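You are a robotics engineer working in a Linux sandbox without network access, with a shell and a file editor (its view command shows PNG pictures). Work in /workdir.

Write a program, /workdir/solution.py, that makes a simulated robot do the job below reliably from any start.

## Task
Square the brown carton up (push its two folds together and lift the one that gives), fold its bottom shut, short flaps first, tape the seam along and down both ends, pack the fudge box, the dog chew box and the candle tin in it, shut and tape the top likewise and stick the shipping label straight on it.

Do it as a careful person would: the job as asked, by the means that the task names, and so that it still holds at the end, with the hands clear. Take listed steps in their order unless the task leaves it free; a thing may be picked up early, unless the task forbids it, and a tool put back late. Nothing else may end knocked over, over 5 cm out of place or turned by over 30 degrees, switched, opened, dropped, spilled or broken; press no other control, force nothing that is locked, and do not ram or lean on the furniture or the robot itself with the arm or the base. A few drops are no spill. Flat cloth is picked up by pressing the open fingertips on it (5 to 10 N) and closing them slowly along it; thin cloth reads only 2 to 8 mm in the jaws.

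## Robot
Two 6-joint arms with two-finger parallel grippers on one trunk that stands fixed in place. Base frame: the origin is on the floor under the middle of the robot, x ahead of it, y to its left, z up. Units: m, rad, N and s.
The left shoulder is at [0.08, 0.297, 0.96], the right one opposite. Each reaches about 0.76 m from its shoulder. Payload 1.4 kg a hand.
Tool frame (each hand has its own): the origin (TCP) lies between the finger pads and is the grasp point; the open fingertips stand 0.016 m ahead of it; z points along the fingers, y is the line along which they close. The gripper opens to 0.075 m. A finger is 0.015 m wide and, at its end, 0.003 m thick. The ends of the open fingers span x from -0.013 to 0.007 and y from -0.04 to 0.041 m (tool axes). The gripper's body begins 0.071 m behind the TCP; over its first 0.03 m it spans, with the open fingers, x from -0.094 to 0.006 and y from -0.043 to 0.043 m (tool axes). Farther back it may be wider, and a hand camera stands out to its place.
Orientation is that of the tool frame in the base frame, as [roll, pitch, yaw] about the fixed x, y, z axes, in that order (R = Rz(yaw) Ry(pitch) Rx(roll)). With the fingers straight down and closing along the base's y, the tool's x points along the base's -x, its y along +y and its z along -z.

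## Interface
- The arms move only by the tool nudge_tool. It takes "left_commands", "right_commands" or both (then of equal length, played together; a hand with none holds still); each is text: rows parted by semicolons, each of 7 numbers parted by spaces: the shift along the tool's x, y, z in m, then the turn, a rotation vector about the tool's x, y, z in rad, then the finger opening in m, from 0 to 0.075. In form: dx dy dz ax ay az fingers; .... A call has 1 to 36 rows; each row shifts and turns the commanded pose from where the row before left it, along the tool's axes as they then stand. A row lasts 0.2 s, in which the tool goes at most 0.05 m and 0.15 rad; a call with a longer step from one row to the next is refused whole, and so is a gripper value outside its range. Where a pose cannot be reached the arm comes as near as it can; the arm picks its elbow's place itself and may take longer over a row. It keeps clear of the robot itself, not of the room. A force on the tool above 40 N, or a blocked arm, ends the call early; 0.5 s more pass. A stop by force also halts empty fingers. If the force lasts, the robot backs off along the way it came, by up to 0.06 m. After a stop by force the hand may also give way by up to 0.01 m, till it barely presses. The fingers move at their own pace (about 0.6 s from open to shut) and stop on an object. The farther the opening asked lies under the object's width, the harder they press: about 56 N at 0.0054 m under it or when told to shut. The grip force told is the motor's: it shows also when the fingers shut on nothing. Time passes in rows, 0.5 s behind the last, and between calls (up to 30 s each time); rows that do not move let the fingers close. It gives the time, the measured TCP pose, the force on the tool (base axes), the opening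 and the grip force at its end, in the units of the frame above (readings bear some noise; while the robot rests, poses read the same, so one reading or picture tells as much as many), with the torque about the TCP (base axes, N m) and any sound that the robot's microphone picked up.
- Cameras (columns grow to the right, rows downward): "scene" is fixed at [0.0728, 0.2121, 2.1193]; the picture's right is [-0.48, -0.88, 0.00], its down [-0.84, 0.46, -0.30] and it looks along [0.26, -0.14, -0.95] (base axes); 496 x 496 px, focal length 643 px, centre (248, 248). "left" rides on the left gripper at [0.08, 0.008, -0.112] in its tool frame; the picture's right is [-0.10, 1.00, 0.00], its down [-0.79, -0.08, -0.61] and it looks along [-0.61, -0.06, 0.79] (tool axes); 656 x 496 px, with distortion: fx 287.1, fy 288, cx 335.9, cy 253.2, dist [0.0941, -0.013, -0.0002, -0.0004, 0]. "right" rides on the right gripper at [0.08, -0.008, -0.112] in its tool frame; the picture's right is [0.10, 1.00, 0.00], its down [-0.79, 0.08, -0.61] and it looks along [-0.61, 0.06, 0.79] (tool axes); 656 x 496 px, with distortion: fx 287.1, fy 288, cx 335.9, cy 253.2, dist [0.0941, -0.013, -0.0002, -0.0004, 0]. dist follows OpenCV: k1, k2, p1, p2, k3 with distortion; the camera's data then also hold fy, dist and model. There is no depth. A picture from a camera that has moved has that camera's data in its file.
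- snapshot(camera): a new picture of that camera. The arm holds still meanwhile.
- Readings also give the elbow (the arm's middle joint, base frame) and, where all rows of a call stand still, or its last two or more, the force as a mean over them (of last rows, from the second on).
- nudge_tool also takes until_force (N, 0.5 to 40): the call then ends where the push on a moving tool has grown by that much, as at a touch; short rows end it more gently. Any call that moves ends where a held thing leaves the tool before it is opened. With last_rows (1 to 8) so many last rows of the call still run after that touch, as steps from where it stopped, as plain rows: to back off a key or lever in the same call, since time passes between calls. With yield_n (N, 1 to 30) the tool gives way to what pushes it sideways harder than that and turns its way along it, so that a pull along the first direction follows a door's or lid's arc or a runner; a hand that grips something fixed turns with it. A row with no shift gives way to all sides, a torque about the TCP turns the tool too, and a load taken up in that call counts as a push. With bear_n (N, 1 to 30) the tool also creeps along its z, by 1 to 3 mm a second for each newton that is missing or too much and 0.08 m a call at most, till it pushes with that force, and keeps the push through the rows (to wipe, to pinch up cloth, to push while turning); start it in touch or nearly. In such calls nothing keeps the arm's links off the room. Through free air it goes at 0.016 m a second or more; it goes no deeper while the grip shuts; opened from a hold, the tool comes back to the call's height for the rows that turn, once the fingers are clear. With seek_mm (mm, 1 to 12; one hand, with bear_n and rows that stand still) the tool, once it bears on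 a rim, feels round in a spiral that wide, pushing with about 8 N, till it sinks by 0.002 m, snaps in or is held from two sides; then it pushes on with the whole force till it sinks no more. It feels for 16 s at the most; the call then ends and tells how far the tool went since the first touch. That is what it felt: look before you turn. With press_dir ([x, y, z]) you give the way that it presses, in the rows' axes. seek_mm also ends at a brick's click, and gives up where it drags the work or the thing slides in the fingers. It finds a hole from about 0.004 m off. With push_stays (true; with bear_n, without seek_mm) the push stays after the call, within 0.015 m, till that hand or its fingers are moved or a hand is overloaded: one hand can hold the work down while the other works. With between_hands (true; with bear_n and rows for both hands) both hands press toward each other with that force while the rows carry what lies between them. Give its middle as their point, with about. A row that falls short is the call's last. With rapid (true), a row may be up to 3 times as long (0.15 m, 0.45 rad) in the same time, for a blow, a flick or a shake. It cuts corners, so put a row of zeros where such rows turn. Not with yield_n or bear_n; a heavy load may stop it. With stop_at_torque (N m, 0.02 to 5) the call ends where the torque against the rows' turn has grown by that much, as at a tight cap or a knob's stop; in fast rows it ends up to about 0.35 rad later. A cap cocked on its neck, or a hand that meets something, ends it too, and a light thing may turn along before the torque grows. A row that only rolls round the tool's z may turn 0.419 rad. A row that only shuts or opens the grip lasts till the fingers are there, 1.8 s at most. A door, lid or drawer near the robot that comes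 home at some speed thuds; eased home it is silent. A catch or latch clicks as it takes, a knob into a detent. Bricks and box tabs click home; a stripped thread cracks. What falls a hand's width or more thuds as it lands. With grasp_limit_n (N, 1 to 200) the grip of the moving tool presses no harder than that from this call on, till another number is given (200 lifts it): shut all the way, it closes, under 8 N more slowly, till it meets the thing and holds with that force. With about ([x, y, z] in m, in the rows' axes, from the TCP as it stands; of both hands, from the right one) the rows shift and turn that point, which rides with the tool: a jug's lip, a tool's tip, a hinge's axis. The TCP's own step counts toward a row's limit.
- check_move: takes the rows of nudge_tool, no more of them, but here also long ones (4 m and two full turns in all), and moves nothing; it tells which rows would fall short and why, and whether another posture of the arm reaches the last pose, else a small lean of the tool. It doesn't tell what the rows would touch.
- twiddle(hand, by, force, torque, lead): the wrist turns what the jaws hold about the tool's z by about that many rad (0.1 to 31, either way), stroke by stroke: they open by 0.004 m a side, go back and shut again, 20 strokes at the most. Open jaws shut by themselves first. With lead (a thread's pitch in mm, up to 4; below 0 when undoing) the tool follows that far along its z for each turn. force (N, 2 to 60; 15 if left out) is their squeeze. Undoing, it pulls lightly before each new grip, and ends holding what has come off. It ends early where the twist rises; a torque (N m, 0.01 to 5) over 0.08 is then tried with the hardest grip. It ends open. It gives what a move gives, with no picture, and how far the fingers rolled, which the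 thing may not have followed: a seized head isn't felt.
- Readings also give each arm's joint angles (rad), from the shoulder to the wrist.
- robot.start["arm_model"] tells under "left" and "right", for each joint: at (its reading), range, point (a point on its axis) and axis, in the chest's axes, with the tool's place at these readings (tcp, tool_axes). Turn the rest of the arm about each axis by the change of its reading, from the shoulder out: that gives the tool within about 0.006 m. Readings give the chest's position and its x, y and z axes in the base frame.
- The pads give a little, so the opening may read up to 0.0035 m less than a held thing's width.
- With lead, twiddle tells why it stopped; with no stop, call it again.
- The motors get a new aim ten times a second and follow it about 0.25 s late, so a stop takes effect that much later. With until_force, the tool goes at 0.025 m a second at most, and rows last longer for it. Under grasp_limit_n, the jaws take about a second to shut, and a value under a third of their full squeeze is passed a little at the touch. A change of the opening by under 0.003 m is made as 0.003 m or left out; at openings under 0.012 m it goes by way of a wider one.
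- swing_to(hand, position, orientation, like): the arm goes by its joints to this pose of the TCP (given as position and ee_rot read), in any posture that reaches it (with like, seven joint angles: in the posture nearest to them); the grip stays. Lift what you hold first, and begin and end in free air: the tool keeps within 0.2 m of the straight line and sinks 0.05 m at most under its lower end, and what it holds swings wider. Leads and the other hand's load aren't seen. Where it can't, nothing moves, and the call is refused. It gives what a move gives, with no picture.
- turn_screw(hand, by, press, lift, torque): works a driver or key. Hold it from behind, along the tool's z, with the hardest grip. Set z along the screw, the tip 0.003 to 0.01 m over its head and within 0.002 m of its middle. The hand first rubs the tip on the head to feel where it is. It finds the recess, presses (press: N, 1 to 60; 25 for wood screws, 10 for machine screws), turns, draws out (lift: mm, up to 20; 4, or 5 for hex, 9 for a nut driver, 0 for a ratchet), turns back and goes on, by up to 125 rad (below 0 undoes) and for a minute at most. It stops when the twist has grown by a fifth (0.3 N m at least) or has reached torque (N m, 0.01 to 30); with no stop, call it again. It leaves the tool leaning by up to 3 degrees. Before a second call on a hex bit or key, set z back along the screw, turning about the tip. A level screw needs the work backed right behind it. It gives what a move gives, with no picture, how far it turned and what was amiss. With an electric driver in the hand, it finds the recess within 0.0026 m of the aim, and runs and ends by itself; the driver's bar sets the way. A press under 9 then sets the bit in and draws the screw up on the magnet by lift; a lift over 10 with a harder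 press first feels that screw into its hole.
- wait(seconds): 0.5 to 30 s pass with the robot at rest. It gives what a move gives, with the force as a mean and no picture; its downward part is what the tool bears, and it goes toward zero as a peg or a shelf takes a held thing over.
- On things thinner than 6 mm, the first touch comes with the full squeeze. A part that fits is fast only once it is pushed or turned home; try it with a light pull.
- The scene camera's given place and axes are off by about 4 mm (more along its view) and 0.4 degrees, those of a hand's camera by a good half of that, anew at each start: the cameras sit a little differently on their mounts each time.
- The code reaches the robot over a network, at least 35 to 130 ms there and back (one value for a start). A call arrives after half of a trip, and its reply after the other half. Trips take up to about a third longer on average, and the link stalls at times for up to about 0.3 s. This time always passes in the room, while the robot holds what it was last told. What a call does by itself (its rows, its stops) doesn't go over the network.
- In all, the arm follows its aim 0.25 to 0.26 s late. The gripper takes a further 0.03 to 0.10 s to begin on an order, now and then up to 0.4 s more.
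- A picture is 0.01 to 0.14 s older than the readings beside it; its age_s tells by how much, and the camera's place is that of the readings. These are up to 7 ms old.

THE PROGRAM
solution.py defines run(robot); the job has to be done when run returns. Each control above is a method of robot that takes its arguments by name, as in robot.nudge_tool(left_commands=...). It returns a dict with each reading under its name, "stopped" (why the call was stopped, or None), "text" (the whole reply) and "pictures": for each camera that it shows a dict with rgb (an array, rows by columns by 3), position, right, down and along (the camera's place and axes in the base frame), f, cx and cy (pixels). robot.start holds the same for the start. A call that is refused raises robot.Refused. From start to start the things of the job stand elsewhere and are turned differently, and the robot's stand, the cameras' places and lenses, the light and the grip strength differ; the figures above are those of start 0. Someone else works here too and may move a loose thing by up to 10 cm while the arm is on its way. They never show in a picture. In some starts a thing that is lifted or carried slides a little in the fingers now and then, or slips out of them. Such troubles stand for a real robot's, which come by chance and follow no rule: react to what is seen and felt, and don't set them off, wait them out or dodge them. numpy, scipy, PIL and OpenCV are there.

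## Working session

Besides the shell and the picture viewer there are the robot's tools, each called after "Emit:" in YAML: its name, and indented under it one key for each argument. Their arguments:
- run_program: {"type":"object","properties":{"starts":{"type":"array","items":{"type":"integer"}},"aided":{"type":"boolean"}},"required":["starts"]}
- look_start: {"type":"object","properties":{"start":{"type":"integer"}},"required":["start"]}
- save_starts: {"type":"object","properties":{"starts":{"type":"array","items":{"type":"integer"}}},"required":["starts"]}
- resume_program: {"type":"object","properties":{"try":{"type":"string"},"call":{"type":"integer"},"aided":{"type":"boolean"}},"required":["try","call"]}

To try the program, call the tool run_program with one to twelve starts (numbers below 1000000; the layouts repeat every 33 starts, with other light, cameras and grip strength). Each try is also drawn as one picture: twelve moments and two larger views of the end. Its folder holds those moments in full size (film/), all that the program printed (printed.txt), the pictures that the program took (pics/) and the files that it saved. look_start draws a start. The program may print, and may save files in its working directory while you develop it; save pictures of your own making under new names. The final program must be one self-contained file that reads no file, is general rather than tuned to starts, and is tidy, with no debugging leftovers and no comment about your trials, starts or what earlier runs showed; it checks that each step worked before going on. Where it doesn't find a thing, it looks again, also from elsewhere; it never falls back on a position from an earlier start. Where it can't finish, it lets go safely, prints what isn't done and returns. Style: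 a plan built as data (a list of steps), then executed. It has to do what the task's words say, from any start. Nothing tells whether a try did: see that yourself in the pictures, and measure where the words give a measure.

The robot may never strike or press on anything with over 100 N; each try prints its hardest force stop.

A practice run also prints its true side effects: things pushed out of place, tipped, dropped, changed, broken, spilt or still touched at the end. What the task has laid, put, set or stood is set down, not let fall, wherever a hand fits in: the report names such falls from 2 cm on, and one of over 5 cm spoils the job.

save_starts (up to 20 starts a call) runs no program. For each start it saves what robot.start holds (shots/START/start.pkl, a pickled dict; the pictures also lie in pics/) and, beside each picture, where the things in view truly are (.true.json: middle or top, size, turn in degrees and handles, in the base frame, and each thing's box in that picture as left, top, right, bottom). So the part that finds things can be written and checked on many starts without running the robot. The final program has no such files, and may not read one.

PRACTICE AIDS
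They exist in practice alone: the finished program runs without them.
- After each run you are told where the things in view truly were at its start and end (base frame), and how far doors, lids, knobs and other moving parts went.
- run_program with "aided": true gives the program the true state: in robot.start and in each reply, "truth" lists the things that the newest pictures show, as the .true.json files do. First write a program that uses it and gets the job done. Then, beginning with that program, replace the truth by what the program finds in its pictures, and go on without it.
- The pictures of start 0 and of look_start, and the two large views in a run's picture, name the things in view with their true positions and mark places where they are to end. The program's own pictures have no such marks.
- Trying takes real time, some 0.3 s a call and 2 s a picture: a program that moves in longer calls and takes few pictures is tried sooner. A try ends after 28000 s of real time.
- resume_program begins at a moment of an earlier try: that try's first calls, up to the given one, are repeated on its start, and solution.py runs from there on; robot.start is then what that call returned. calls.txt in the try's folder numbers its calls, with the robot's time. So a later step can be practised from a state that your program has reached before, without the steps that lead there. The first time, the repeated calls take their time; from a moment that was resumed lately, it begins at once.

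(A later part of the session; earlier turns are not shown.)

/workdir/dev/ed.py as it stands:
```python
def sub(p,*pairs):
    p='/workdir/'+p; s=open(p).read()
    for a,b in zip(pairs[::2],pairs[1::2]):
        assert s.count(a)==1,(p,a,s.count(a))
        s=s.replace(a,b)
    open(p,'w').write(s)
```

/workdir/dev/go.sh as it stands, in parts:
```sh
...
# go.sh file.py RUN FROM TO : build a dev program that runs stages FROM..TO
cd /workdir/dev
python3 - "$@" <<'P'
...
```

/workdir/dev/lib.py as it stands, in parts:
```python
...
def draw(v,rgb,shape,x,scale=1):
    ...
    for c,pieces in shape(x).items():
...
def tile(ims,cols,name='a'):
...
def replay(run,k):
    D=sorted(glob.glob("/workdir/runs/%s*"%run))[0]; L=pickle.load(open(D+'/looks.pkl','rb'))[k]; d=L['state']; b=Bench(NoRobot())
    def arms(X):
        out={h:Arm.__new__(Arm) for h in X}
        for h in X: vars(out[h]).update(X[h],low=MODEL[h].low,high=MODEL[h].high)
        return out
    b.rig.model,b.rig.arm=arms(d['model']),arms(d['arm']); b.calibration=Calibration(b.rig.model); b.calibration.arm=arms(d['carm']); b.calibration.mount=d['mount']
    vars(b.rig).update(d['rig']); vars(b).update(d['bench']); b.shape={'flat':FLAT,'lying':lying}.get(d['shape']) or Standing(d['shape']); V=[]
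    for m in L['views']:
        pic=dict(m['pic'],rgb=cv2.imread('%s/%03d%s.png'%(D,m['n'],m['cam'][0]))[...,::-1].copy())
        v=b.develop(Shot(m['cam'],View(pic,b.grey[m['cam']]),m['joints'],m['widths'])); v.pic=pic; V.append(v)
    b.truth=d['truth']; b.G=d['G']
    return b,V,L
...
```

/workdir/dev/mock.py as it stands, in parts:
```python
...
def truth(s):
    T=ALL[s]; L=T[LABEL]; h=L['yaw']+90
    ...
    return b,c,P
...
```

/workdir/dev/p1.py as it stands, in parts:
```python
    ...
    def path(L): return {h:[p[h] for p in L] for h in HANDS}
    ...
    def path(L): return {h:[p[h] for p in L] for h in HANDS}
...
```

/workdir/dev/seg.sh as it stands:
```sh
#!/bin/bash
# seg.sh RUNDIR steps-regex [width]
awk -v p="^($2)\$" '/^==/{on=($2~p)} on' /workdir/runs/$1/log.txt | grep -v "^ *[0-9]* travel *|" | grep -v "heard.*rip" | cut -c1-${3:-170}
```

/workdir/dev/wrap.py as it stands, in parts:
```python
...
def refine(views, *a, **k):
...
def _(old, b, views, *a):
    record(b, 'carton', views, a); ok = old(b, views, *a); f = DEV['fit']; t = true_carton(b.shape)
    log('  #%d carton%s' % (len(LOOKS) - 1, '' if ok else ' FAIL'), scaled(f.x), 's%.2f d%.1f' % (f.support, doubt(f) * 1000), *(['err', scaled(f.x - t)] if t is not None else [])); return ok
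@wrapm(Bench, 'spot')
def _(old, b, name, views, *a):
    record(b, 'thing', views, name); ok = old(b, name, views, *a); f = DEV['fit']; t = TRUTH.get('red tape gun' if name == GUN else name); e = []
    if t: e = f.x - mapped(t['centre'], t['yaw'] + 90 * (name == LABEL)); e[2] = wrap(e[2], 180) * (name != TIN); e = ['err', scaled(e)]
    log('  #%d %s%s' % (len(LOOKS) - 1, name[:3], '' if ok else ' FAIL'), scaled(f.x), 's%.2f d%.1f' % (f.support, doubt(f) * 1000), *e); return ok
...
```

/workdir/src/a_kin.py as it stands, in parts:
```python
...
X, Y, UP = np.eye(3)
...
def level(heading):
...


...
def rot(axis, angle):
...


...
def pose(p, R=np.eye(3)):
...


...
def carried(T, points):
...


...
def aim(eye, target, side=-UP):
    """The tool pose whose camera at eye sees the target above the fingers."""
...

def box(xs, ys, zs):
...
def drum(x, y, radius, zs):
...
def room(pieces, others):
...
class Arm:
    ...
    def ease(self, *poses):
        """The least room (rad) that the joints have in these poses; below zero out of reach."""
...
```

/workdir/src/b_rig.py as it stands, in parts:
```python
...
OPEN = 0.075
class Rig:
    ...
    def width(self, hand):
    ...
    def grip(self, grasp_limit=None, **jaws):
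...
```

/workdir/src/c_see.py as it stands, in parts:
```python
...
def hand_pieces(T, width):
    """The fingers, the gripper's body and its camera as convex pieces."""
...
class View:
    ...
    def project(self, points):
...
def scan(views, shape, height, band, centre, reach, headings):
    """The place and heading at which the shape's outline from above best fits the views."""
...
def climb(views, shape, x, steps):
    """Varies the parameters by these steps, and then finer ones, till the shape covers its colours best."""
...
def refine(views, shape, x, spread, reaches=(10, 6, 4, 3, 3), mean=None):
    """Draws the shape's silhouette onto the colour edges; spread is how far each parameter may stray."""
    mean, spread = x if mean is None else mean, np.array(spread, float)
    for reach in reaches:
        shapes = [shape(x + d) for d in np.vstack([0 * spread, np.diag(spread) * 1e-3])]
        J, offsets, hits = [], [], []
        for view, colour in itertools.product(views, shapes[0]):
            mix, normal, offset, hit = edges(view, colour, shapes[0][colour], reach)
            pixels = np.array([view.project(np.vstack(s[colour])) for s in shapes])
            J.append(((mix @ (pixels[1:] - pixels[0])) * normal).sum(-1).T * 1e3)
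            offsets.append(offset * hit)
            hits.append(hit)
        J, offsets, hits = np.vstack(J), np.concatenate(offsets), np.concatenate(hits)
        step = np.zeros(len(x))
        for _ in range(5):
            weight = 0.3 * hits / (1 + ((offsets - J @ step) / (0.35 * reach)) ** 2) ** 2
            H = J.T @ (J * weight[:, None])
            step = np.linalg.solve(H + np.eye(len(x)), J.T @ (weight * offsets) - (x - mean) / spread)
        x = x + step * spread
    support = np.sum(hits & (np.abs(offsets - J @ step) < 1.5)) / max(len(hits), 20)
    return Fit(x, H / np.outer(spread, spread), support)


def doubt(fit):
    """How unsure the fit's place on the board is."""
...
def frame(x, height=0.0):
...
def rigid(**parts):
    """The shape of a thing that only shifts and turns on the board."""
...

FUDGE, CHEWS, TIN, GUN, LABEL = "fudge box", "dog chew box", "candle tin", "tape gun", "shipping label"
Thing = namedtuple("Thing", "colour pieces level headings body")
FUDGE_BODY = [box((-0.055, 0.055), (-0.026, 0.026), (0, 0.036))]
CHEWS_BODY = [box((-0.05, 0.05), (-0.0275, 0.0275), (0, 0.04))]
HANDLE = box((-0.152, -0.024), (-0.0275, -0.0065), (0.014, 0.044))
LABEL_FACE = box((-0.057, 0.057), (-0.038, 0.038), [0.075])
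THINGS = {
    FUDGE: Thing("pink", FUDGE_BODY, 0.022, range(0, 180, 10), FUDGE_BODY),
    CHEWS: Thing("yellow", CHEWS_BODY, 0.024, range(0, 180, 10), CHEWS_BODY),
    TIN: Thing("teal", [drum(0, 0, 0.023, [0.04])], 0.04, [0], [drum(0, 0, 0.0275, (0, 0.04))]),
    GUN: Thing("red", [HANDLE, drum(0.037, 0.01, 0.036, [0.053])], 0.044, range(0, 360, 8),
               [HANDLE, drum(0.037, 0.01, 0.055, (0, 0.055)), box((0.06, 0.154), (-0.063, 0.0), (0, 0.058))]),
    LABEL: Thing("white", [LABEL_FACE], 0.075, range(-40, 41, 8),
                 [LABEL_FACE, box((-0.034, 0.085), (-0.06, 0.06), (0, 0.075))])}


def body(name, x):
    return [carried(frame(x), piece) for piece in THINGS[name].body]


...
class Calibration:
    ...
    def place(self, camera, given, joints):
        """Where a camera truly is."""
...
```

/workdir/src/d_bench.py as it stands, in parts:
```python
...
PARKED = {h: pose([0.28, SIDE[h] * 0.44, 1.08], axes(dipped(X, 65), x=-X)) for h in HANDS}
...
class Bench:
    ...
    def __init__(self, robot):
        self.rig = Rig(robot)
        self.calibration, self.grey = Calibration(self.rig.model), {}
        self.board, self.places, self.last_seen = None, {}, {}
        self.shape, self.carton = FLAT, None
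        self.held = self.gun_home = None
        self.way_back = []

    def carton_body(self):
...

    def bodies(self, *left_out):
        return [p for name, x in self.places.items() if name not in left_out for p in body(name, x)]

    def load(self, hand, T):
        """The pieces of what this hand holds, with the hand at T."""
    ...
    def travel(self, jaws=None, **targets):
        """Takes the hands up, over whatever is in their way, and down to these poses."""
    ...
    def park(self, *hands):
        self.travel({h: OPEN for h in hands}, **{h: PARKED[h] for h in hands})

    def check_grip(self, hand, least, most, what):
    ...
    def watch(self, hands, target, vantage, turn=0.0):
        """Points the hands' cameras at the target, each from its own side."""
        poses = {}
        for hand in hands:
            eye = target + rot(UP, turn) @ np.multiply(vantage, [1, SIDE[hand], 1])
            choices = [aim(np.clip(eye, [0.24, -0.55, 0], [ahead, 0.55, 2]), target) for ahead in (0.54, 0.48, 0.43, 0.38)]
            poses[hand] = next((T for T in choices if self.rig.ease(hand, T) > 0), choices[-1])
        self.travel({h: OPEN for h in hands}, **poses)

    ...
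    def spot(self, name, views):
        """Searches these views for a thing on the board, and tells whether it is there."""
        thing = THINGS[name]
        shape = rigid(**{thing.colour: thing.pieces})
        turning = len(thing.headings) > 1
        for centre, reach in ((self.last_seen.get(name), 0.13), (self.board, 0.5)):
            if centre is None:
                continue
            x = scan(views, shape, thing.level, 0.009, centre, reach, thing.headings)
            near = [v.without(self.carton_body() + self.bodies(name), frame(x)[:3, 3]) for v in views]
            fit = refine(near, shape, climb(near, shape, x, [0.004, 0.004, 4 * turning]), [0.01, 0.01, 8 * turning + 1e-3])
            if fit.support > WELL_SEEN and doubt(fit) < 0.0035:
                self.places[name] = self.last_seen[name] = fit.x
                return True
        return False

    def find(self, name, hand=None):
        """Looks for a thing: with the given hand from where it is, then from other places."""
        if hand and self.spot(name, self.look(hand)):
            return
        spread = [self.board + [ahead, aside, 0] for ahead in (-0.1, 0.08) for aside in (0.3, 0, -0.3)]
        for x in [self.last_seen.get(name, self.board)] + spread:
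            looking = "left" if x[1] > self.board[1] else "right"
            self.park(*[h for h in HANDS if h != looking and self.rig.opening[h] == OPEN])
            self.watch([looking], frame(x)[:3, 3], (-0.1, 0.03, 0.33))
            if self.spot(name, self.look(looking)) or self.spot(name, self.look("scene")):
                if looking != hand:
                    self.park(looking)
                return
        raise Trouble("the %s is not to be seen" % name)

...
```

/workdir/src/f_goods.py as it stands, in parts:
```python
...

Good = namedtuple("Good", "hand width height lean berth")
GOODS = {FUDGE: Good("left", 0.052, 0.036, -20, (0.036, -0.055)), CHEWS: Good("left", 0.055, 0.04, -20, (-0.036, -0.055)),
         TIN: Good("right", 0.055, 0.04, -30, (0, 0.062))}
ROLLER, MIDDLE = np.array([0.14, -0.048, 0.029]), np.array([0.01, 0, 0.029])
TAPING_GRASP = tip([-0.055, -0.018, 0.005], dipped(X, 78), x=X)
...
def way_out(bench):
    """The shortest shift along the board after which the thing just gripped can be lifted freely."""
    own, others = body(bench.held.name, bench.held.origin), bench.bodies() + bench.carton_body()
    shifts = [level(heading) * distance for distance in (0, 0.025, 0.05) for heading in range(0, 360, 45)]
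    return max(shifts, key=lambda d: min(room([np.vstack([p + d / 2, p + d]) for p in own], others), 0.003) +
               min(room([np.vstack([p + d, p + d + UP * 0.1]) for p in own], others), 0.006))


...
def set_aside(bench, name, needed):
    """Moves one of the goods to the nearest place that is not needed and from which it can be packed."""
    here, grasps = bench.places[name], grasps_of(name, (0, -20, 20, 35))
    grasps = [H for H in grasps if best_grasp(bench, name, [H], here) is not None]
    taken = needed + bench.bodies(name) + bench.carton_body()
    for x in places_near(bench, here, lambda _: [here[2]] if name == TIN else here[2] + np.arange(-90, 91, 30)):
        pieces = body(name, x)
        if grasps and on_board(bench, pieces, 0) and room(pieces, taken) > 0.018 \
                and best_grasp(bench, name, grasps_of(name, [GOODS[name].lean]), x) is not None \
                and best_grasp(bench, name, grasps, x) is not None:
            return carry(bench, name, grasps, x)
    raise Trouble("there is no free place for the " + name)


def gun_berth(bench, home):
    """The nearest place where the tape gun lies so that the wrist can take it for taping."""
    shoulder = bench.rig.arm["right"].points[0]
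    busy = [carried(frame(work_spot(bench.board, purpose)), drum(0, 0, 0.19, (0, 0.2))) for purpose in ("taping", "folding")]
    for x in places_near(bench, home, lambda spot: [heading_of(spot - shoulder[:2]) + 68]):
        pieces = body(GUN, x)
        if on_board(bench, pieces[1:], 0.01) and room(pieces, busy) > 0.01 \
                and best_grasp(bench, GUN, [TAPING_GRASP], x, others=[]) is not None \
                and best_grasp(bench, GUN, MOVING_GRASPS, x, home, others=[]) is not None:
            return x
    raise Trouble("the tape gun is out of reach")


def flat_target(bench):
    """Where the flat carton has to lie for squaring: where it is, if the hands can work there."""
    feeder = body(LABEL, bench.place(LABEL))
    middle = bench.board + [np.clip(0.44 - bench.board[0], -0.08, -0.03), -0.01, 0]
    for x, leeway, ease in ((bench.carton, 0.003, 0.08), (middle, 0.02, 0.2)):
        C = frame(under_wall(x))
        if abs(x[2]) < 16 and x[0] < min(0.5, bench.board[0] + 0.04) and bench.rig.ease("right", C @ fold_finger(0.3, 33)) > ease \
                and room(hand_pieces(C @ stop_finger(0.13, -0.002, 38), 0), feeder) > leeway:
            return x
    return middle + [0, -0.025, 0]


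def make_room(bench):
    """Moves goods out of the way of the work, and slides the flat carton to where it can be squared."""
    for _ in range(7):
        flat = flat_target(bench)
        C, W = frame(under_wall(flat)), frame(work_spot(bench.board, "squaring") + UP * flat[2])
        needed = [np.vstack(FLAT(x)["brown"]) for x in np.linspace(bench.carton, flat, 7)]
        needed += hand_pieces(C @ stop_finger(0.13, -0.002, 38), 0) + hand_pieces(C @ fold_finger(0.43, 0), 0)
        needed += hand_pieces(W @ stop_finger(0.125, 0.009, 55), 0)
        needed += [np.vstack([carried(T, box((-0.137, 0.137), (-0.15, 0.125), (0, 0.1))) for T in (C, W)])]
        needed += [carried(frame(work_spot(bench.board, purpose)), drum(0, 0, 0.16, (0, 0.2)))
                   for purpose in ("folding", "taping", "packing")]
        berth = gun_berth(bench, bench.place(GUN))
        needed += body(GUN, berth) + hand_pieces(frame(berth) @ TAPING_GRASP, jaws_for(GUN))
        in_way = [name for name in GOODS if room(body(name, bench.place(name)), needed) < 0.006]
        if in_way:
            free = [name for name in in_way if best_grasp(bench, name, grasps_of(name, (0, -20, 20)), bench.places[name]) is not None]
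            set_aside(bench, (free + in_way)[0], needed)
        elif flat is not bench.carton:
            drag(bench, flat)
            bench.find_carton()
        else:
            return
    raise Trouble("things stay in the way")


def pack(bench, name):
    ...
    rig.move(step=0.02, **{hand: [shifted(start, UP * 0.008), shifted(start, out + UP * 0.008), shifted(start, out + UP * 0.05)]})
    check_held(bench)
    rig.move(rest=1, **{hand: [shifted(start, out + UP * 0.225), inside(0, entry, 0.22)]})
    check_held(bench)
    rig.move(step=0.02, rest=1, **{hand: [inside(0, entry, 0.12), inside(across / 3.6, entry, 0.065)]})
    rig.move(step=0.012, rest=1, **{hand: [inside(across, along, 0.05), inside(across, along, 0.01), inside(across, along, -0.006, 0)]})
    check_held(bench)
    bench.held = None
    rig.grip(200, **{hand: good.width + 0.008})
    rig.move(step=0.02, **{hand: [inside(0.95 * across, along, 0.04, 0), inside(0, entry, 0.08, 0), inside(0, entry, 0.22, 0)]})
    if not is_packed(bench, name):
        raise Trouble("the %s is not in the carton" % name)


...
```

```bash
cd /workdir; ls runs/101_start25 | grep -v "^[0-9]*[lrs].png"; sed -n 150,166p runs/101_start25/calls.txt | cut -c1-150; dev/seg.sh 101_start25 9 200 | tail -42 | head -26; grep -n -B8 -A3 TROUBLE runs/093_start14/log.txt | head -30 | cut -c1-200
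```

```text
calls.txt
ck.pkl
film
film.png
log.txt
looks.pkl
pics
printed.txt
solution.py
150 300.7 s nudge_tool
151 303.0 s nudge_tool
152 304.2 s nudge_tool
153 305.6 s nudge_tool
154 308.1 s nudge_tool
155 311.8 s nudge_tool
156 316.4 s nudge_tool
157 318.7 s nudge_tool
158 322.1 s nudge_tool
159 323.0 s nudge_tool
160 324.6 s nudge_tool
161 328.9 s nudge_tool
162 329.7 s swing_to
163 330.6 s swing_to
164 334.1 s nudge_tool
165 334.1 s snapshot
166 334.3 s snapshot
   159 let_go |l e-1,-1,-1 w35 z995 |r e0,0,0 w35 z1141
   160 let_go |l e-1,0,-3 w35 z1055 |r e3,0,-4 w35 z1184
   161 travel G[578,-502,795 y129 t90] |l e0,-3,-4 w75 z1061 |r e0,0,3 w75 z1069
  #16 carton 431,-109,54,90,89,99,91,97 s0.59 d0.4 err 1,2,0,0,-1,9,1,7
   168 travel ft=1 |l e1,-2,0 w75 z1065
  #17 tap FAIL 561,-507,126 s0.26 d1.8 err -5,-3,-3
  #18 tap FAIL 715,-628,320 s0.22 d12.7 err 149,-123,11
  #19 tap FAIL 611,206,352 s0.00 d44721.4 err 45,710,43
  #20 tap FAIL 716,-627,321 s0.23 d12.3 err 150,-122,12
  #21 tap FAIL 265,214,90 s0.00 d44721.4 err -301,718,-39
  #22 tap FAIL 716,-626,321 s0.22 d12.9 err 150,-122,12
  #23 tap FAIL 540,-526,129 s0.20 d2.7 err -26,-22,0
  #24 tap FAIL 716,-626,321 s0.23 d12.6 err 150,-122,12
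  #25 tap FAIL 708,-88,304 s0.00 d44721.4 err 142,416,-5
  #26 tap FAIL 715,-626,321 s0.23 d12.7 err 150,-122,12
  #27 tap FAIL 723,94,224 s0.00 d44721.4 err 157,598,-85
  #28 tap FAIL 27,266,24 s0.00 d44721.4 err -539,770,75
  #29 tap FAIL 585,-530,304 s0.14 d1.3 err 19,-26,-5
  #30 tap FAIL 716,-626,321 s0.23 d13.2 err 150,-122,12
  TROUBLE the tape gun is not to be seen
   196 let_go |l e0,0,0 w75 z1063 |r e0,1,1 w75 z968
   197 let_go |l e1,-1,-2 w75 z1139 |r e1,2,-3 w75 z1045
  #31 carton 431,-110,54,90,90,101,90,99 s0.56 d0.4 err 0,1,0,0,0,11,0,8
  #32 tap FAIL 561,-506,126 s0.26 d1.8 err -5,-2,-2
  #33 tap FAIL 716,-626,321 s0.22 d12.9 err 150,-122,12
  #34 tap FAIL 603,210,352 s0.00 d44721.4 err 37,714,43
305-   297 travel Do[460,-169,775 y143 t0] |r e4,-2,0 w75 z1032
306-  #32 carton 426,-109,53,92,92,83,89,84 s0.55 d0.3 err 0,-6,1,1,2,-7,-1,-6
307-   301 travel C[488,-41,800 y-38 t90] |r e-2,0,3 w55 z831
308-  #33 tap 431,-517,36 s0.73 d0.3 err 0,-4,0
309-   303 pick |r e-2,1,3 w55 z756
310-   304 pick |r e-3,2,2 w22 z755
311-   305 take_g G[432,-519,901 y36 t4] |r e-11,1,-20 w22 z883
312-   heard 306 thud
313:  TROUBLE a move was cut short: stopped in row 33 (right hand): the held thing left the tool; the commanded pose is now the measured one
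314-   306 take_g G[545,-529,795 y116 t90] bt=86 ft=86 |r e0,0,0 w0 z1150
315-   307 let_go C[488,-41,800 y-37 t90] Do[460,-170,775 y143 t0] bt=53 ft=53 lt=88 rt=88 |l e10,-14,59 w70 z996 |r e1,1,-2 w15 z1194
316-   308 travel |l e-6,1,-31 w75 z1036 |r e1,0,2 w75 z1067
--
339-   335 travel |l e1,1,-2 w75 z1064
340-   336 travel |r e40,14,15 w75 z971
341-  #45 tap FAIL 841,-154,161 s0.00 d44721.4 err 306,372,45
342-  #46 tap FAIL 101,-269,200 s0.00 d44721.4 err -434,257,84
343-   339 travel |l e1,1,-1 w75 z1064
344-   340 travel |r e41,-13,-2 w75 z953
345-  #47 tap FAIL 512,-544,125 s0.02 d31622.8 err -23,-18,9
346-  #48 tap FAIL 129,-297,160 s0.00 d44721.4 err -406,229,44
347:  TROUBLE the tape gun is not to be seen
348:  TROUBLE a move was cut short: stopped in row 9 (right hand): the force on the tool passed its limit at 40 N (the readings are from after the stop); the commanded pose is now the measured one
349-   343 let_go |l e0,0,0 w75 z1115 |r e0,0,0 w75 z968
350:  TROUBLE a move was cut short: stopped in row 5 (right hand): the force on the tool passed its limit at 40 N (the readings are from after the stop); the commanded pose is now the measured one
351-   344 let_go |l e0,0,0 w75 z1133 |r e0,0,0 w75 z966
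352:  TROUBLE a move was cut short: stopped in row 4 (right hand): the force on the tool passed its limit at 40 N (the readings are from after the stop); the commanded pose is now the measured one
353-   345 let_go |l e0,0,0 w75 z1142 |r e0,0,0 w75 z957
354-   346 travel |l e0,1,0 w75 z1028 |r e15,-6,9 w75 z1041
355-  #49 carton 426,-107,53,93,99,84,95,82 s0.57 d0.4 err -1,-2,0,2,11,31,7,29
```

```bash
cd /workdir; dev/seg.sh 101_start25 9 200 | grep -B8 -A1 "TROUBLE a move" | head -12; grep -h "^  take_gun" runs/09[37]_*/log.txt runs/101_*/log.txt | awk '{printf "%s %s | ", $2,$3} END{print ""}'; grep -l "left the tool" runs/*/log.txt; grep -B1 -A1 "left the tool" runs/0[89]*/log.txt runs/1*/log.txt | grep -v TROUBLE | cut -c1-170
```

```text
   151 tape_s true(-2,135,-6 th54) mine(-2,131,-7 th53) |l e24,-36,73 w0 z938 |r e-16,20,-15 w22 z1072
   152 tape_s true(0,135,-18 th54) mine(-1,131,-19 th52) |l e25,-36,73 w0 z938 |r e-15,19,-13 w22 z1061
   153 tape_s C[391,-177,884 y-36 t90] true(1,135,-37 th54) mine(0,131,-37 th52) |l e25,-36,73 w0 z938 |r e-15,20,-11 w22 z1042
   154 tape_s true(1,138,-43 th38) mine(1,131,-42 th37) |l e22,-35,73 w0 z938 |r e-17,17,-24 w22 z1067
   155 tape_s C[391,-178,884 y-36 t90] true(-10,176,53 th11) mine(-7,170,56 th10) |l e19,-33,71 w0 z939 |r e-2,0,-37 w22 z1188
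   156 tape_s true(9,-186,41 th-6) mine(10,-197,55 th-4) |l e20,-33,71 w0 z939 |r e3,-1,-25 w22 z1183
   157 tape_s true(11,-189,53 th-4) mine(10,-197,56 th-4) |l e-2,0,-4 w0 z995
   heard 158 thud
  TROUBLE a move was cut short: stopped in row 10 (right hand): the held thing left the tool; the commanded pose is now the measured one
   159 let_go |l e-1,-1,-1 w35 z995 |r e0,0,0 w35 z1141
-3,1,-4,3,-30,5 s0.67 | -1,1,-4,4,-24,8 s0.74 | 0,0,-1,3,-12,4 s0.73 | 0,1,0,3,-12,5 s0.70 | -1,1,-4,3,-29,11 s0.83 | -1,1,-4,3,-39,11 s0.79 | -1,2,-5,4,-47,11 s0.79 | 1,0,-4,2,-19,5 s0.80 | -1,0,-5,3,-29,10 s0.78 | 2,1,2,3,1,7 s0.90 | 1,1,1,3,-9,5 s0.88 | -2,1,-4,4,-29,13 s0.84 | 0,1,1,4,-24,9 s0.81 | -2,1,-2,4,-20,8 s0.86 | 0,1,-5,2,-26,6 s0.84 | -1,1,-5,2,-30,11 s0.82 | -1,0,-3,2,-16,2 s0.89 | -1,1,1,2,-27,7 s0.86 | -2,0,-4,2,-19,1 s0.91 | 1,0,-1,1,-32,6 s0.88 | -1,-1,-3,2,-23,3 s0.92 | -1,0,-4,1,-22,7 s0.85 | 0,1,-3,3,-21,3 s0.71 | 1,1,-3,4,-16,3 s0.69 | 2,1,-4,4,-18,1 s0.68 | 1,1,-4,3,-21,4 s0.68 | 0,0,-5,3,-27,4 s0.69 | 1,1,-2,3,-15,5 s0.72 | -2,-1,-5,2,-26,1 s0.73 | -1,0,-3,1,-26,9 s0.74 | -1,0,-3,2,-15,3 s0.76 | -1,-1,-1,1,-26,0 s0.68 | -1,-1,-2,0,-21,7 s0.71 | 0,-1,0,1,-21,2 s0.72 | 0,1,-2,3,-18,14 s0.89 | -1,0,-3,2,-25,12 s0.90 | 0,1,-2,4,-16,12 s0.91 | 0,1,-5,4,-30,11 s0.87 | -2,2,-3,3,-29,14 s0.85 | -1,1,-5,4,-32,12 s0.87 | -1,1,-4,4,-22,7 s0.78 | -1,1,-2,4,-14,11 s0.90 | -2,2,-3,5,-18,12 s0.86 | -2,2,-3,5,-20,12 s0.86 | -4,1,-5,4,-32,10 s0.76 | 0,0,-2,2,-9,1 s0.82 | -1,-1,-3,2,-15,2 s0.83 | -1,-1,-2,2,-12,1 s0.79 | 0,1,-3,3,-23,14 s0.79 | 0,1,-4,4,-19,13 s0.79 | 0,1,-5,4,-22,12 s0.81 | -1,0,3,1,-36,2 s0.73 | -2,-1,2,1,-22,5 s0.74 | -2,-1,1,1,-27,2 s0.76 | -2,0,-5,2,-26,5 s0.76 | -2,0,-4,1,-26,3 s0.75 | -1,0,-5,2,-26,4 s0.77 | -1,1,-6,3,-35,8 s0.68 | -1,1,-6,3,-34,3 s0.69 | 1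,1,0,1,-83,12 s0.61 | -3,0,-6,1,8,2 s0.69 | 0,0,-4,2,3,6 s0.71 | -1,-1,-8,2,-50,1 s0.78 | -6,0,9,-1,-261,5 s0.69 | -1,0,-3,3,-23,6 s0.76 | 0,0,1,0,-38,5 s0.66 | 1,2,9,4,10,6 s0.74 | -2,2,6,5,-5,9 s0.77 | -2,2,8,5,-3,7 s0.77 | 
runs/059_start11/log.txt
runs/089_start31/log.txt
runs/093_start14/log.txt
runs/093_start9/log.txt
runs/097_start16/log.txt
runs/101_start25/log.txt
runs/089_start31/log.txt-   382 pick Ti[308,-463,768 y-89 t0] |r e0,0,0 w54 z768
runs/089_start31/log.txt-   383 pack Ti[316,-467,768 y-82 t0] |r e0,0,0 w26 z817
--
runs/093_start14/log.txt-   heard 306 thud
runs/093_start14/log.txt-   306 take_g G[545,-529,795 y116 t90] bt=86 ft=86 |r e0,0,0 w0 z1150
--
runs/093_start9/log.txt-   359 pick G[489,-381,777 y55 t0] |r e-1,1,3 w22 z756
runs/093_start9/log.txt-   360 take_g G[483,-382,777 y56 t0] bt=85 ft=86 |r e0,0,0 w0 z833
--
runs/097_start16/log.txt-   259 pick G[373,-442,777 y46 t0] |r e0,0,2 w22 z755
runs/097_start16/log.txt-   260 take_g G[367,-486,777 y61 t0] |r e0,0,0 w0 z897
--
runs/101_start25/log.txt-   heard 158 thud
runs/101_start25/log.txt-   158 travel |r e0,0,0 w0 z1141
```

```bash
cd /workdir; grep -h "can " runs/101_start73/log.txt runs/097_start1[5-8]/log.txt | cut -c1-90 | head -12; cat > dev/t60.py <<'E'
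from lib import *
ims=[]
def crop(im,v,p,r=110,s=2):
    u=v.project(p).astype(int); im=np.pad(im,((r,r),(r,r),(0,0))); return cv2.resize(im[u[1]:u[1]+2*r,u[0]:u[0]+2*r],(400,400),interpolation=cv2.INTER_AREA)
def raw(v): return cv2.undistort(v.pic['rgb'],v.K,np.array(v.pic.get('dist',np.zeros(5))))[...,::-1].copy()
for run in ['101_start73','093_start4','093_start5']:
    D=sorted(glob.glob('/workdir/runs/%s*'%run),key=len)[0]
    LL=pickle.load(open(D+'/looks.pkl','rb'))
    ks=[k for k,L in enumerate(LL) if L['kind']=='thing' and L['arg']==TIN and len(L['views'])==1]
    if not ks: continue
    b,V,L=replay(run,ks[0]); x=b.last_seen[TIN]; sh=rigid(teal=THINGS[TIN].pieces)
    f=refine(V,sh,x,[.01,.01,1e-3]); print(run,ks,f.support)
    ims.append(crop(draw(V[0],V[0].pic,sh,f.x),V[0],frame(x,.03)[:3,3],70))
for k in (17,23,29):
    b,V,L=replay('101_start25',k); ims.append(crop(raw(V[0]),V[0],np.array([.578,-.502,.795]),150 if L['views'][0]['cam']!='scene' else 80)); print(L['views'][0]['cam'])
tile(ims,3)
E
cd dev; python3 t60.py
```

```text
  #2 can 387,-285,0 s0.89 d0.3 err 0,-1,0
  #7 can 386,-283,0 s0.48 d0.5 err -1,1,0
  #8 can FAIL 402,-321,0 s0.45 d0.6 err -2,0,0
  #2 can 409,-405,0 s0.89 d0.7 err 1,0,0
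  #2 can 259,-321,0 s0.91 d0.4 err 3,0,0
  #2 can 311,-356,0 s0.95 d0.3 err -2,1,0
  #2 can 316,-265,0 s0.98 d0.3 err 2,0,0
  #7 can 315,-266,0 s0.57 d0.5 err 0,-1,0
  #8 can 310,-300,0 s0.57 d0.5 err 0,-3,0
101_start73 [7, 8] 0.45
093_start4 [25] 1.0
093_start5 [28] 1.0
right
right
right
```

View /workdir/v/a.png

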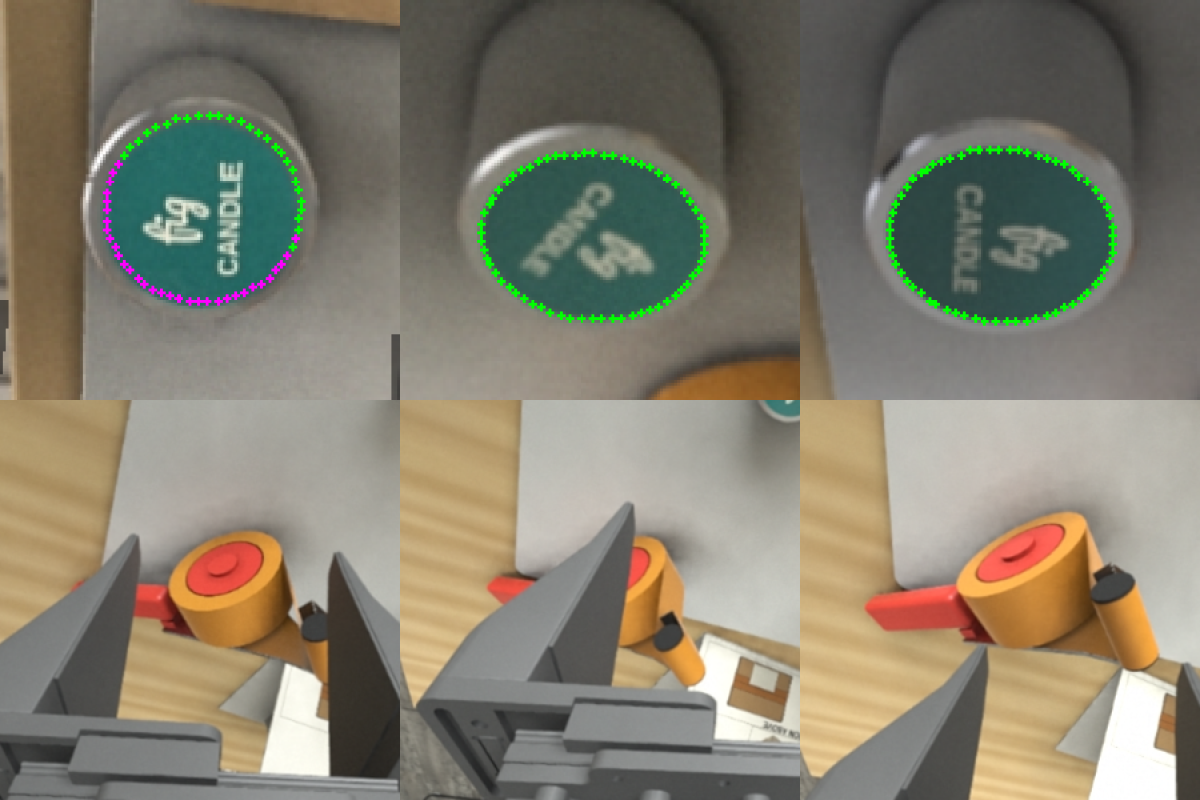

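```bash
cd /workdir; cp -r src src_101; cat > /tmp/p.py <<'E'
import sys; sys.path.insert(0,'/workdir/dev')
from ed import sub
sub('src/c_see.py',
"""        J, offsets, hits = [], [], []
""","""        J, offsets, hits, leeway = [], [], [], []
""",
"""            hits.append(hit)
        J, offsets, hits = np.vstack(J), np.concatenate(offsets), np.concatenate(hits)
""","""            hits.append(hit)
            distance = np.linalg.norm(mix @ np.vstack(shapes[0][colour]) - view.place[:3, 3], axis=1)
            leeway.append(np.maximum(1.5, 0.0015 * view.K[0, 0] / distance))
        J, offsets, hits, leeway = map(np.concatenate, (J, offsets, hits, leeway))
""",
"np.abs(offsets - J @ step) < 1.5))","np.abs(offsets - J @ step) < leeway))",
"""FUDGE, CHEWS, TIN, GUN, LABEL = "fudge box", "dog chew box", "candle tin", "tape gun", "shipping label"
Thing = namedtuple("Thing", "colour pieces level headings body")
FUDGE_BODY = [box((-0.055, 0.055), (-0.026, 0.026), (0, 0.036))]
CHEWS_BODY = [box((-0.05, 0.05), (-0.0275, 0.0275), (0, 0.04))]
HANDLE = box((-0.152, -0.024), (-0.0275, -0.0065), (0.014, 0.044))
LABEL_FACE = box((-0.057, 0.057), (-0.038, 0.038), [0.075])
THINGS = {
    FUDGE: Thing("pink", FUDGE_BODY, 0.022, range(0, 180, 10), FUDGE_BODY),
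    CHEWS: Thing("yellow", CHEWS_BODY, 0.024, range(0, 180, 10), CHEWS_BODY),
    TIN: Thing("teal", [drum(0, 0, 0.023, [0.04])], 0.04, [0], [drum(0, 0, 0.0275, (0, 0.04))]),
    GUN: Thing("red", [HANDLE, drum(0.037, 0.01, 0.036, [0.053])], 0.044, range(0, 360, 8),
               [HANDLE, drum(0.037, 0.01, 0.055, (0, 0.055)), box((0.06, 0.154), (-0.063, 0.0), (0, 0.058))]),
    LABEL: Thing("white", [LABEL_FACE], 0.075, range(-40, 41, 8),
                 [LABEL_FACE, box((-0.034, 0.085), (-0.06, 0.06), (0, 0.075))])}
""","""def small_box(colour, length, width, height):
    pieces = [box((-length / 2, length / 2), (-width / 2, width / 2), (0, height))]
    return Thing(colour, pieces, 0.6 * height, range(0, 180, 10), pieces, width, height)


# A thing has coloured pieces to be seen by, mostly at one level, and a width and height where it is gripped.
Thing = namedtuple("Thing", "colour pieces level headings body width height", defaults=[0, 0])
FUDGE, CHEWS, TIN, GUN, LABEL = "fudge box", "dog chew box", "candle tin", "tape gun", "shipping label"
TIPPED = {name: "tipped " + name for name in (FUDGE, CHEWS, GUN)}
HANDLE = box((-0.152, -0.024), (-0.0275, -0.0065), (0.014, 0.044))
GUN_RED = [HANDLE, drum(0.037, 0.01, 0.036, [0.053])]
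GUN_BODY = [HANDLE, drum(0.037, 0.01, 0.055, (0, 0.055)), box((0.06, 0.154), (-0.063, 0.0), (0, 0.058))]
ON_EDGE = pose([0, -0.029, 0.049], rot(Y, -22) @ rot(X, -90))
LABEL_FACE = box((-0.057, 0.057), (-0.038, 0.038), [0.075])
THINGS = {
    FUDGE: small_box("pink", 0.11, 0.052, 0.036), TIPPED[FUDGE]: small_box("pink", 0.11, 0.036, 0.052),
    CHEWS: small_box("yellow", 0.1, 0.055, 0.04), TIPPED[CHEWS]: small_box("yellow", 0.1, 0.04, 0.055),
    TIN: Thing("teal", [drum(0, 0, 0.0232, [0.04])], 0.04, [0], [drum(0, 0, 0.0275, (0, 0.04))], 0.055, 0.04),
    GUN: Thing("red", GUN_RED, 0.044, range(0, 360, 8), GUN_BODY, 0.022),
    TIPPED[GUN]: Thing("red", [carried(ON_EDGE, p) for p in GUN_RED], 0.04, range(0, 360, 8),
                       [carried(ON_EDGE, p) for p in GUN_BODY], 0.03),
    LABEL: Thing("white", [LABEL_FACE], 0.075, range(-40, 41, 8),
                 [LABEL_FACE, box((-0.034, 0.085), (-0.06, 0.06), (0, 0.075))])}
""")
E
echo; grep -n "THINGS\|GOODS\[" src/*.py | cut -c1-150
```

```text
src/c_see.py:258:THINGS = {
src/c_see.py:269:    return [carried(frame(x), piece) for piece in THINGS[name].body]
src/d_bench.py:35:        return [carried(T @ inverse(self.held.grasp), piece) for piece in THINGS[self.held.name].body]
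src/d_bench.py:112:        for name in THINGS:
src/d_bench.py:114:        for name in THINGS:
src/d_bench.py:134:        thing = THINGS[name]
src/f_goods.py:25:    return pose(offset * level(heading) + UP * (GOODS[name].height - 0.006), R)
src/f_goods.py:35:    return GOODS[name].hand if name in GOODS else "right"
src/f_goods.py:39:    return min(OPEN, GOODS[name].width + 0.018) if name in GOODS else 0.055
src/f_goods.py:85:    width = GOODS[bench.held.name].width if bench.held.name in GOODS else 0.022
src/f_goods.py:168:                and best_grasp(bench, name, grasps_of(name, [GOODS[name].lean]), x) is not None \
src/f_goods.py:226:    rig, good = bench.rig, GOODS[name]
src/f_goods.py:258:    hand, C = GOODS[name].hand, frame(bench.carton)
src/f_goods.py:259:    bench.watch([hand], carried(C, [0, GOODS[name].berth[1], 0.04]), (-0.04, 0.1, 0.32))
src/f_goods.py:262:    return np.sum(inner * view.free * (view.like(THINGS[name].colour) > 0)) > 250
src/g_tape.py:41:        return {"red": [carried(T @ twist(x) @ inverse(H), piece) for piece in THINGS[GUN].pieces]}
```

```bash
cd /workdir; cat > /tmp/p.py <<'E'
import sys; sys.path.insert(0,'/workdir/dev')
from ed import sub
sub('src/c_see.py',
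"""        J, offsets, hits = [], [], []
""","""        J, offsets, hits, leeway = [], [], [], []
""",
"""            hits.append(hit)
        J, offsets, hits = np.vstack(J), np.concatenate(offsets), np.concatenate(hits)
""","""            hits.append(hit)
            distance = np.linalg.norm(mix @ np.vstack(shapes[0][colour]) - view.place[:3, 3], axis=1)
            leeway.append(np.maximum(1.5, 0.0015 * view.K[0, 0] / distance))
        J, offsets, hits, leeway = map(np.concatenate, (J, offsets, hits, leeway))
""",
"np.abs(offsets - J @ step) < 1.5))","np.abs(offsets - J @ step) < leeway))",
"""FUDGE, CHEWS, TIN, GUN, LABEL = "fudge box", "dog chew box", "candle tin", "tape gun", "shipping label"
Thing = namedtuple("Thing", "colour pieces level headings body")
FUDGE_BODY = [box((-0.055, 0.055), (-0.026, 0.026), (0, 0.036))]
CHEWS_BODY = [box((-0.05, 0.05), (-0.0275, 0.0275), (0, 0.04))]
HANDLE = box((-0.152, -0.024), (-0.0275, -0.0065), (0.014, 0.044))
LABEL_FACE = box((-0.057, 0.057), (-0.038, 0.038), [0.075])
THINGS = {
    FUDGE: Thing("pink", FUDGE_BODY, 0.022, range(0, 180, 10), FUDGE_BODY),
    CHEWS: Thing("yellow", CHEWS_BODY, 0.024, range(0, 180, 10), CHEWS_BODY),
    TIN: Thing("teal", [drum(0, 0, 0.023, [0.04])], 0.04, [0], [drum(0, 0, 0.0275, (0, 0.04))]),
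    GUN: Thing("red", [HANDLE, drum(0.037, 0.01, 0.036, [0.053])], 0.044, range(0, 360, 8),
               [HANDLE, drum(0.037, 0.01, 0.055, (0, 0.055)), box((0.06, 0.154), (-0.063, 0.0), (0, 0.058))]),
    LABEL: Thing("white", [LABEL_FACE], 0.075, range(-40, 41, 8),
                 [LABEL_FACE, box((-0.034, 0.085), (-0.06, 0.06), (0, 0.075))])}
""","""# A thing is seen by its coloured pieces, which lie mostly at one level; width is that of its grip.
Thing = namedtuple("Thing", "colour pieces level headings body width")


def small_box(colour, length, width, height):
    pieces = [box((-length / 2, length / 2), (-width / 2, width / 2), (0, height))]
    return Thing(colour, pieces, 0.6 * height, range(0, 180, 10), pieces, width)


FUDGE, CHEWS, TIN, GUN, LABEL = "fudge box", "dog chew box", "candle tin", "tape gun", "shipping label"
HANDLE = box((-0.152, -0.024), (-0.0275, -0.0065), (0.014, 0.044))
GUN_RED = [HANDLE, drum(0.037, 0.01, 0.036, [0.053])]
GUN_BODY = [HANDLE, drum(0.037, 0.01, 0.055, (0, 0.055)), box((0.06, 0.154), (-0.063, 0.0), (0, 0.058))]
ON_EDGE = pose([0, -0.029, 0.049], rot(Y, -22) @ rot(X, -90))
LABEL_FACE = box((-0.057, 0.057), (-0.038, 0.038), [0.075])
THINGS = {
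    FUDGE: small_box("pink", 0.11, 0.052, 0.036),
    CHEWS: small_box("yellow", 0.1, 0.055, 0.04),
    TIN: Thing("teal", [drum(0, 0, 0.023, [0.04])], 0.04, [0], [drum(0, 0, 0.0275, (0, 0.04))], 0.055),
    GUN: Thing("red", GUN_RED, 0.044, range(0, 360, 8), GUN_BODY, 0.022),
    LABEL: Thing("white", [LABEL_FACE], 0.075, range(-40, 41, 8),
                 [LABEL_FACE, box((-0.034, 0.085), (-0.06, 0.06), (0, 0.075))], 0)}
TIPPED = {
    FUDGE: small_box("pink", 0.11, 0.036, 0.052),
    CHEWS: small_box("yellow", 0.1, 0.04, 0.055),
    GUN: Thing("red", [carried(ON_EDGE, piece) for piece in GUN_RED], 0.04, range(0, 360, 8),
               [carried(ON_EDGE, piece) for piece in GUN_BODY], 0.03)}
""",
"""def body(name, x):
    return [carried(frame(x), piece) for piece in THINGS[name].body]
""","""def postures(name):
    return [kinds[name] for kinds in (THINGS, TIPPED) if name in kinds]


def body(thing, x):
    return [carried(frame(x), piece) for piece in thing.body]
""")
sub('src/d_bench.py',
"self.board, self.places, self.last_seen = None, {}, {}","self.board, self.things, self.places, self.last_seen = None, dict(THINGS), {}, {}",
"""    def bodies(self, *left_out):
        return [p for name, x in self.places.items() if name not in left_out for p in body(name, x)]
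""","""    def body(self, name, x):
        return body(self.things[name], x)

    def bodies(self, *left_out):
        return [p for name, x in self.places.items() if name not in left_out for p in self.body(name, x)]
""",
"for piece in THINGS[self.held.name].body]","for piece in self.things[self.held.name].body]",
"""        self.travel({h: OPEN for h in hands}, **{h: PARKED[h] for h in hands})
""","""        if hands:
            self.travel({h: OPEN for h in hands}, **{h: PARKED[h] for h in hands})
""",
"""            choices = [aim(np.clip(eye, [0.24, -0.55, 0], [ahead, 0.55, 2]), target) for ahead in (0.54, 0.48, 0.43, 0.38)]
            poses[hand] = next((T for T in choices if self.rig.ease(hand, T) > 0), choices[-1])
""","""            choices = [aim(np.clip(eye, [0.24, -0.55, 0], [0.52, 0.55, 2]) + UP * rise, target) for rise in (0, 0.05, 0.1)]
            poses[hand] = next((T for T in choices if room(hand_pieces(T, OPEN), self.carton_body()) > 0.02), choices[-1])
""",
"""        thing = THINGS[name]
        shape = rigid(**{thing.colour: thing.pieces})
        turning = len(thing.headings) > 1
        for centre, reach in ((self.last_seen.get(name), 0.13), (self.board, 0.5)):
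            if centre is None:
                continue
""","""        areas = [(self.last_seen[name], 0.13)] if name in self.last_seen else []
        for thing, (centre, reach) in itertools.product(postures(name), areas + [(self.board, 0.55)]):
            shape, turning = rigid(**{thing.colour: thing.pieces}), len(thing.headings) > 1
""",
"""                self.places[name] = self.last_seen[name] = fit.x
""","""                self.things[name], self.places[name], self.last_seen[name] = thing, fit.x, fit.x
""",
"self.watch([looking], frame(x)[:3, 3], (-0.1, 0.03, 0.33))","self.watch([looking], frame(x)[:3, 3], (min(-0.1, 0.36 - x[0]), 0.03, 0.35))")
sub('src/f_goods.py',
'''Good = namedtuple("Good", "hand width height lean berth")
GOODS = {FUDGE: Good("left", 0.052, 0.036, -20, (0.036, -0.055)), CHEWS: Good("left", 0.055, 0.04, -20, (-0.036, -0.055)),
         TIN: Good("right", 0.055, 0.04, -30, (0, 0.062))}
''','''Good = namedtuple("Good", "hand height lean berth")
GOODS = {FUDGE: Good("left", 0.036, -20, (0.036, -0.055)), CHEWS: Good("left", 0.04, -20, (-0.036, -0.055)),
         TIN: Good("right", 0.04, -30, (0, 0.062))}
''',
"min(OPEN, GOODS[name].width + 0.018) if name in GOODS else 0.055","min(OPEN, THINGS[name].width + 0.018) if name in GOODS else 0.055",
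"""    width = GOODS[bench.held.name].width if bench.held.name in GOODS else 0.022
    return width - 0.007 < bench.rig.width(bench.held.hand) < width + 0.005
""","""    return any(-0.007 < bench.rig.width(bench.held.hand) - thing.width < 0.005 for thing in postures(bench.held.name))
""",
"own, others = body(bench.held.name, bench.held.origin)","own, others = bench.body(bench.held.name, bench.held.origin)",
"        pieces = body(name, x)\n","        pieces = bench.body(name, x)\n",
"pieces = body(GUN, x)","pieces = body(THINGS[GUN], x)",
"feeder = body(LABEL, bench.place(LABEL))","feeder = bench.body(LABEL, bench.place(LABEL))",
"needed += body(GUN, berth)","needed += bench.body(GUN, berth)",
"room(body(name, bench.place(name)), needed)","room(bench.body(name, bench.place(name)), needed)",
"**{hand: good.width + 0.008})","**{hand: rig.width(hand) + 0.009})",
)
E
python3 /tmp/p.py; cat > dev/t61.py <<'E'
from lib import *
for run,ks in (('101_start25',range(17,31)),('093_start14',range(35,49))):
  for k in ks:
    b,V,L=replay(run,k)
    if L['kind']!='thing': continue
    t=time.time(); ok=b.spot(GUN,V); T=b.truth['red tape gun']; tr=np.r_[carried(b.G,T['centre'])[:2]*1000,T['yaw']]
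    print(k,L['views'][0]['cam'],ok,ok and (b.things[GUN] is TIPPED[GUN],b.places[GUN]*[1000,1000,1]-tr),'%.1f'%(time.time()-t))
E
cd dev; python3 t61.py
```

```text
17 right False False 0.3
18 scene False False 0.3
19 left False False 0.2
20 scene False False 0.3
21 right False False 0.3
22 scene False False 0.3
23 right False False 0.3
24 scene False False 0.3
25 left False False 0.3
26 scene False False 0.3
27 right False False 0.3
28 scene False False 0.3
29 right True (True, array([ 2.2, -4.6, -0.3])) 0.2
30 scene False False 0.3
35 right False False 0.3
36 scene False False 0.3
37 left False False 0.3
38 scene False False 0.3
39 right False False 0.3
40 scene False False 0.3
41 right True (True, array([-1.9, -2. , -0.4])) 0.2
42 scene False False 0.3
43 left False False 0.3
44 scene False False 0.3
45 right False False 0.3
46 scene False False 0.3
47 right True (True, array([ 8.8, -9.4, -0.9])) 0.2
48 scene False False 0.2
```

```bash
cd /workdir/dev; cat > t62.py <<'E'
from lib import *
ims=[]
for run,ks in (('101_start25',(17,18,23,29,30)),('093_start14',(35,36,41,47))):
  for k in ks:
    b,V,L=replay(run,k); T=b.truth['red tape gun']; tr=np.r_[carried(b.G,T['centre'])[:2],T['yaw']]; th=TIPPED[GUN]; sh=rigid(red=th.pieces); S=[1000,1000,1]
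    x0=tr+np.r_[-.029*level(tr[2]+90)[:2],0]*0
    f=refine(V,sh,climb(V,sh,x0,[.004,.004,4]),[.01,.01,8])
    s=scan(V,sh,th.level,.009,b.last_seen[GUN],.13,th.headings); s2=scan(V,sh,th.level,.009,b.board,.55,th.headings)
    print(k,L['views'][0]['cam'],(f.x-tr)*S,'s%.2f d%.1f'%(f.support,doubt(f)*1000),(s-tr)*S,(s2-tr)*S)
    if k in(17,18,35):
        u=V[0].project(frame(tr,.04)[:3,3]).astype(int); r=60 if k==18 else 130; im=np.pad(draw(V[0],V[0].pic,sh,f.x),((r,r),(r,r),(0,0))); ims.append(cv2.resize(im[u[1]:u[1]+2*r,u[0]:u[0]+2*r],(360,360)))
tile(ims,3)
E
python3 t62.py
```

```text
17 right [ 0.4 -6.3 -0.6] s0.79 d0.9 [-80.6  45.2  15. ] [-79.1  46.1  15. ]
18 scene [ 5.1  2.3 -2.8] s0.24 d13.3 [-24.6  17.2   7. ] [  8.9 -17.9   7. ]
23 right [-1.6 -7.2 -1.4] s0.45 d1.8 [-92.6  21.2  47. ] [-147.1  178.1  111. ]
29 right [ 2.2 -4.6 -0.3] s0.78 d0.7 [-32.6   1.2   7. ] [  96.9 -165.9  167. ]
30 scene [ 5.1  2.6 -2.6] s0.25 d13.4 [-24.6  17.2   7. ] [  8.9 -17.9   7. ]
35 right [ 0.8 -5.5 -0.6] s0.87 d0.6 [-64.8  69.   12. ] [  45.5 -155.   164. ]
36 scene [-2.3  0.5 -1.1] s0.55 d37.6 [-228.8  113.   212. ] [-522.5  197.    20. ]
41 right [-2.1 -1.8 -0.4] s0.64 d1.4 [ 11.2  29.  -20. ] [   5.5 -143.   132. ]
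47 right [ 8.8 -9.4 -0.9] s0.67 d1.2 [ 23.2  -7.  -12. ] [ 25.5  -7.  -12. ]
```

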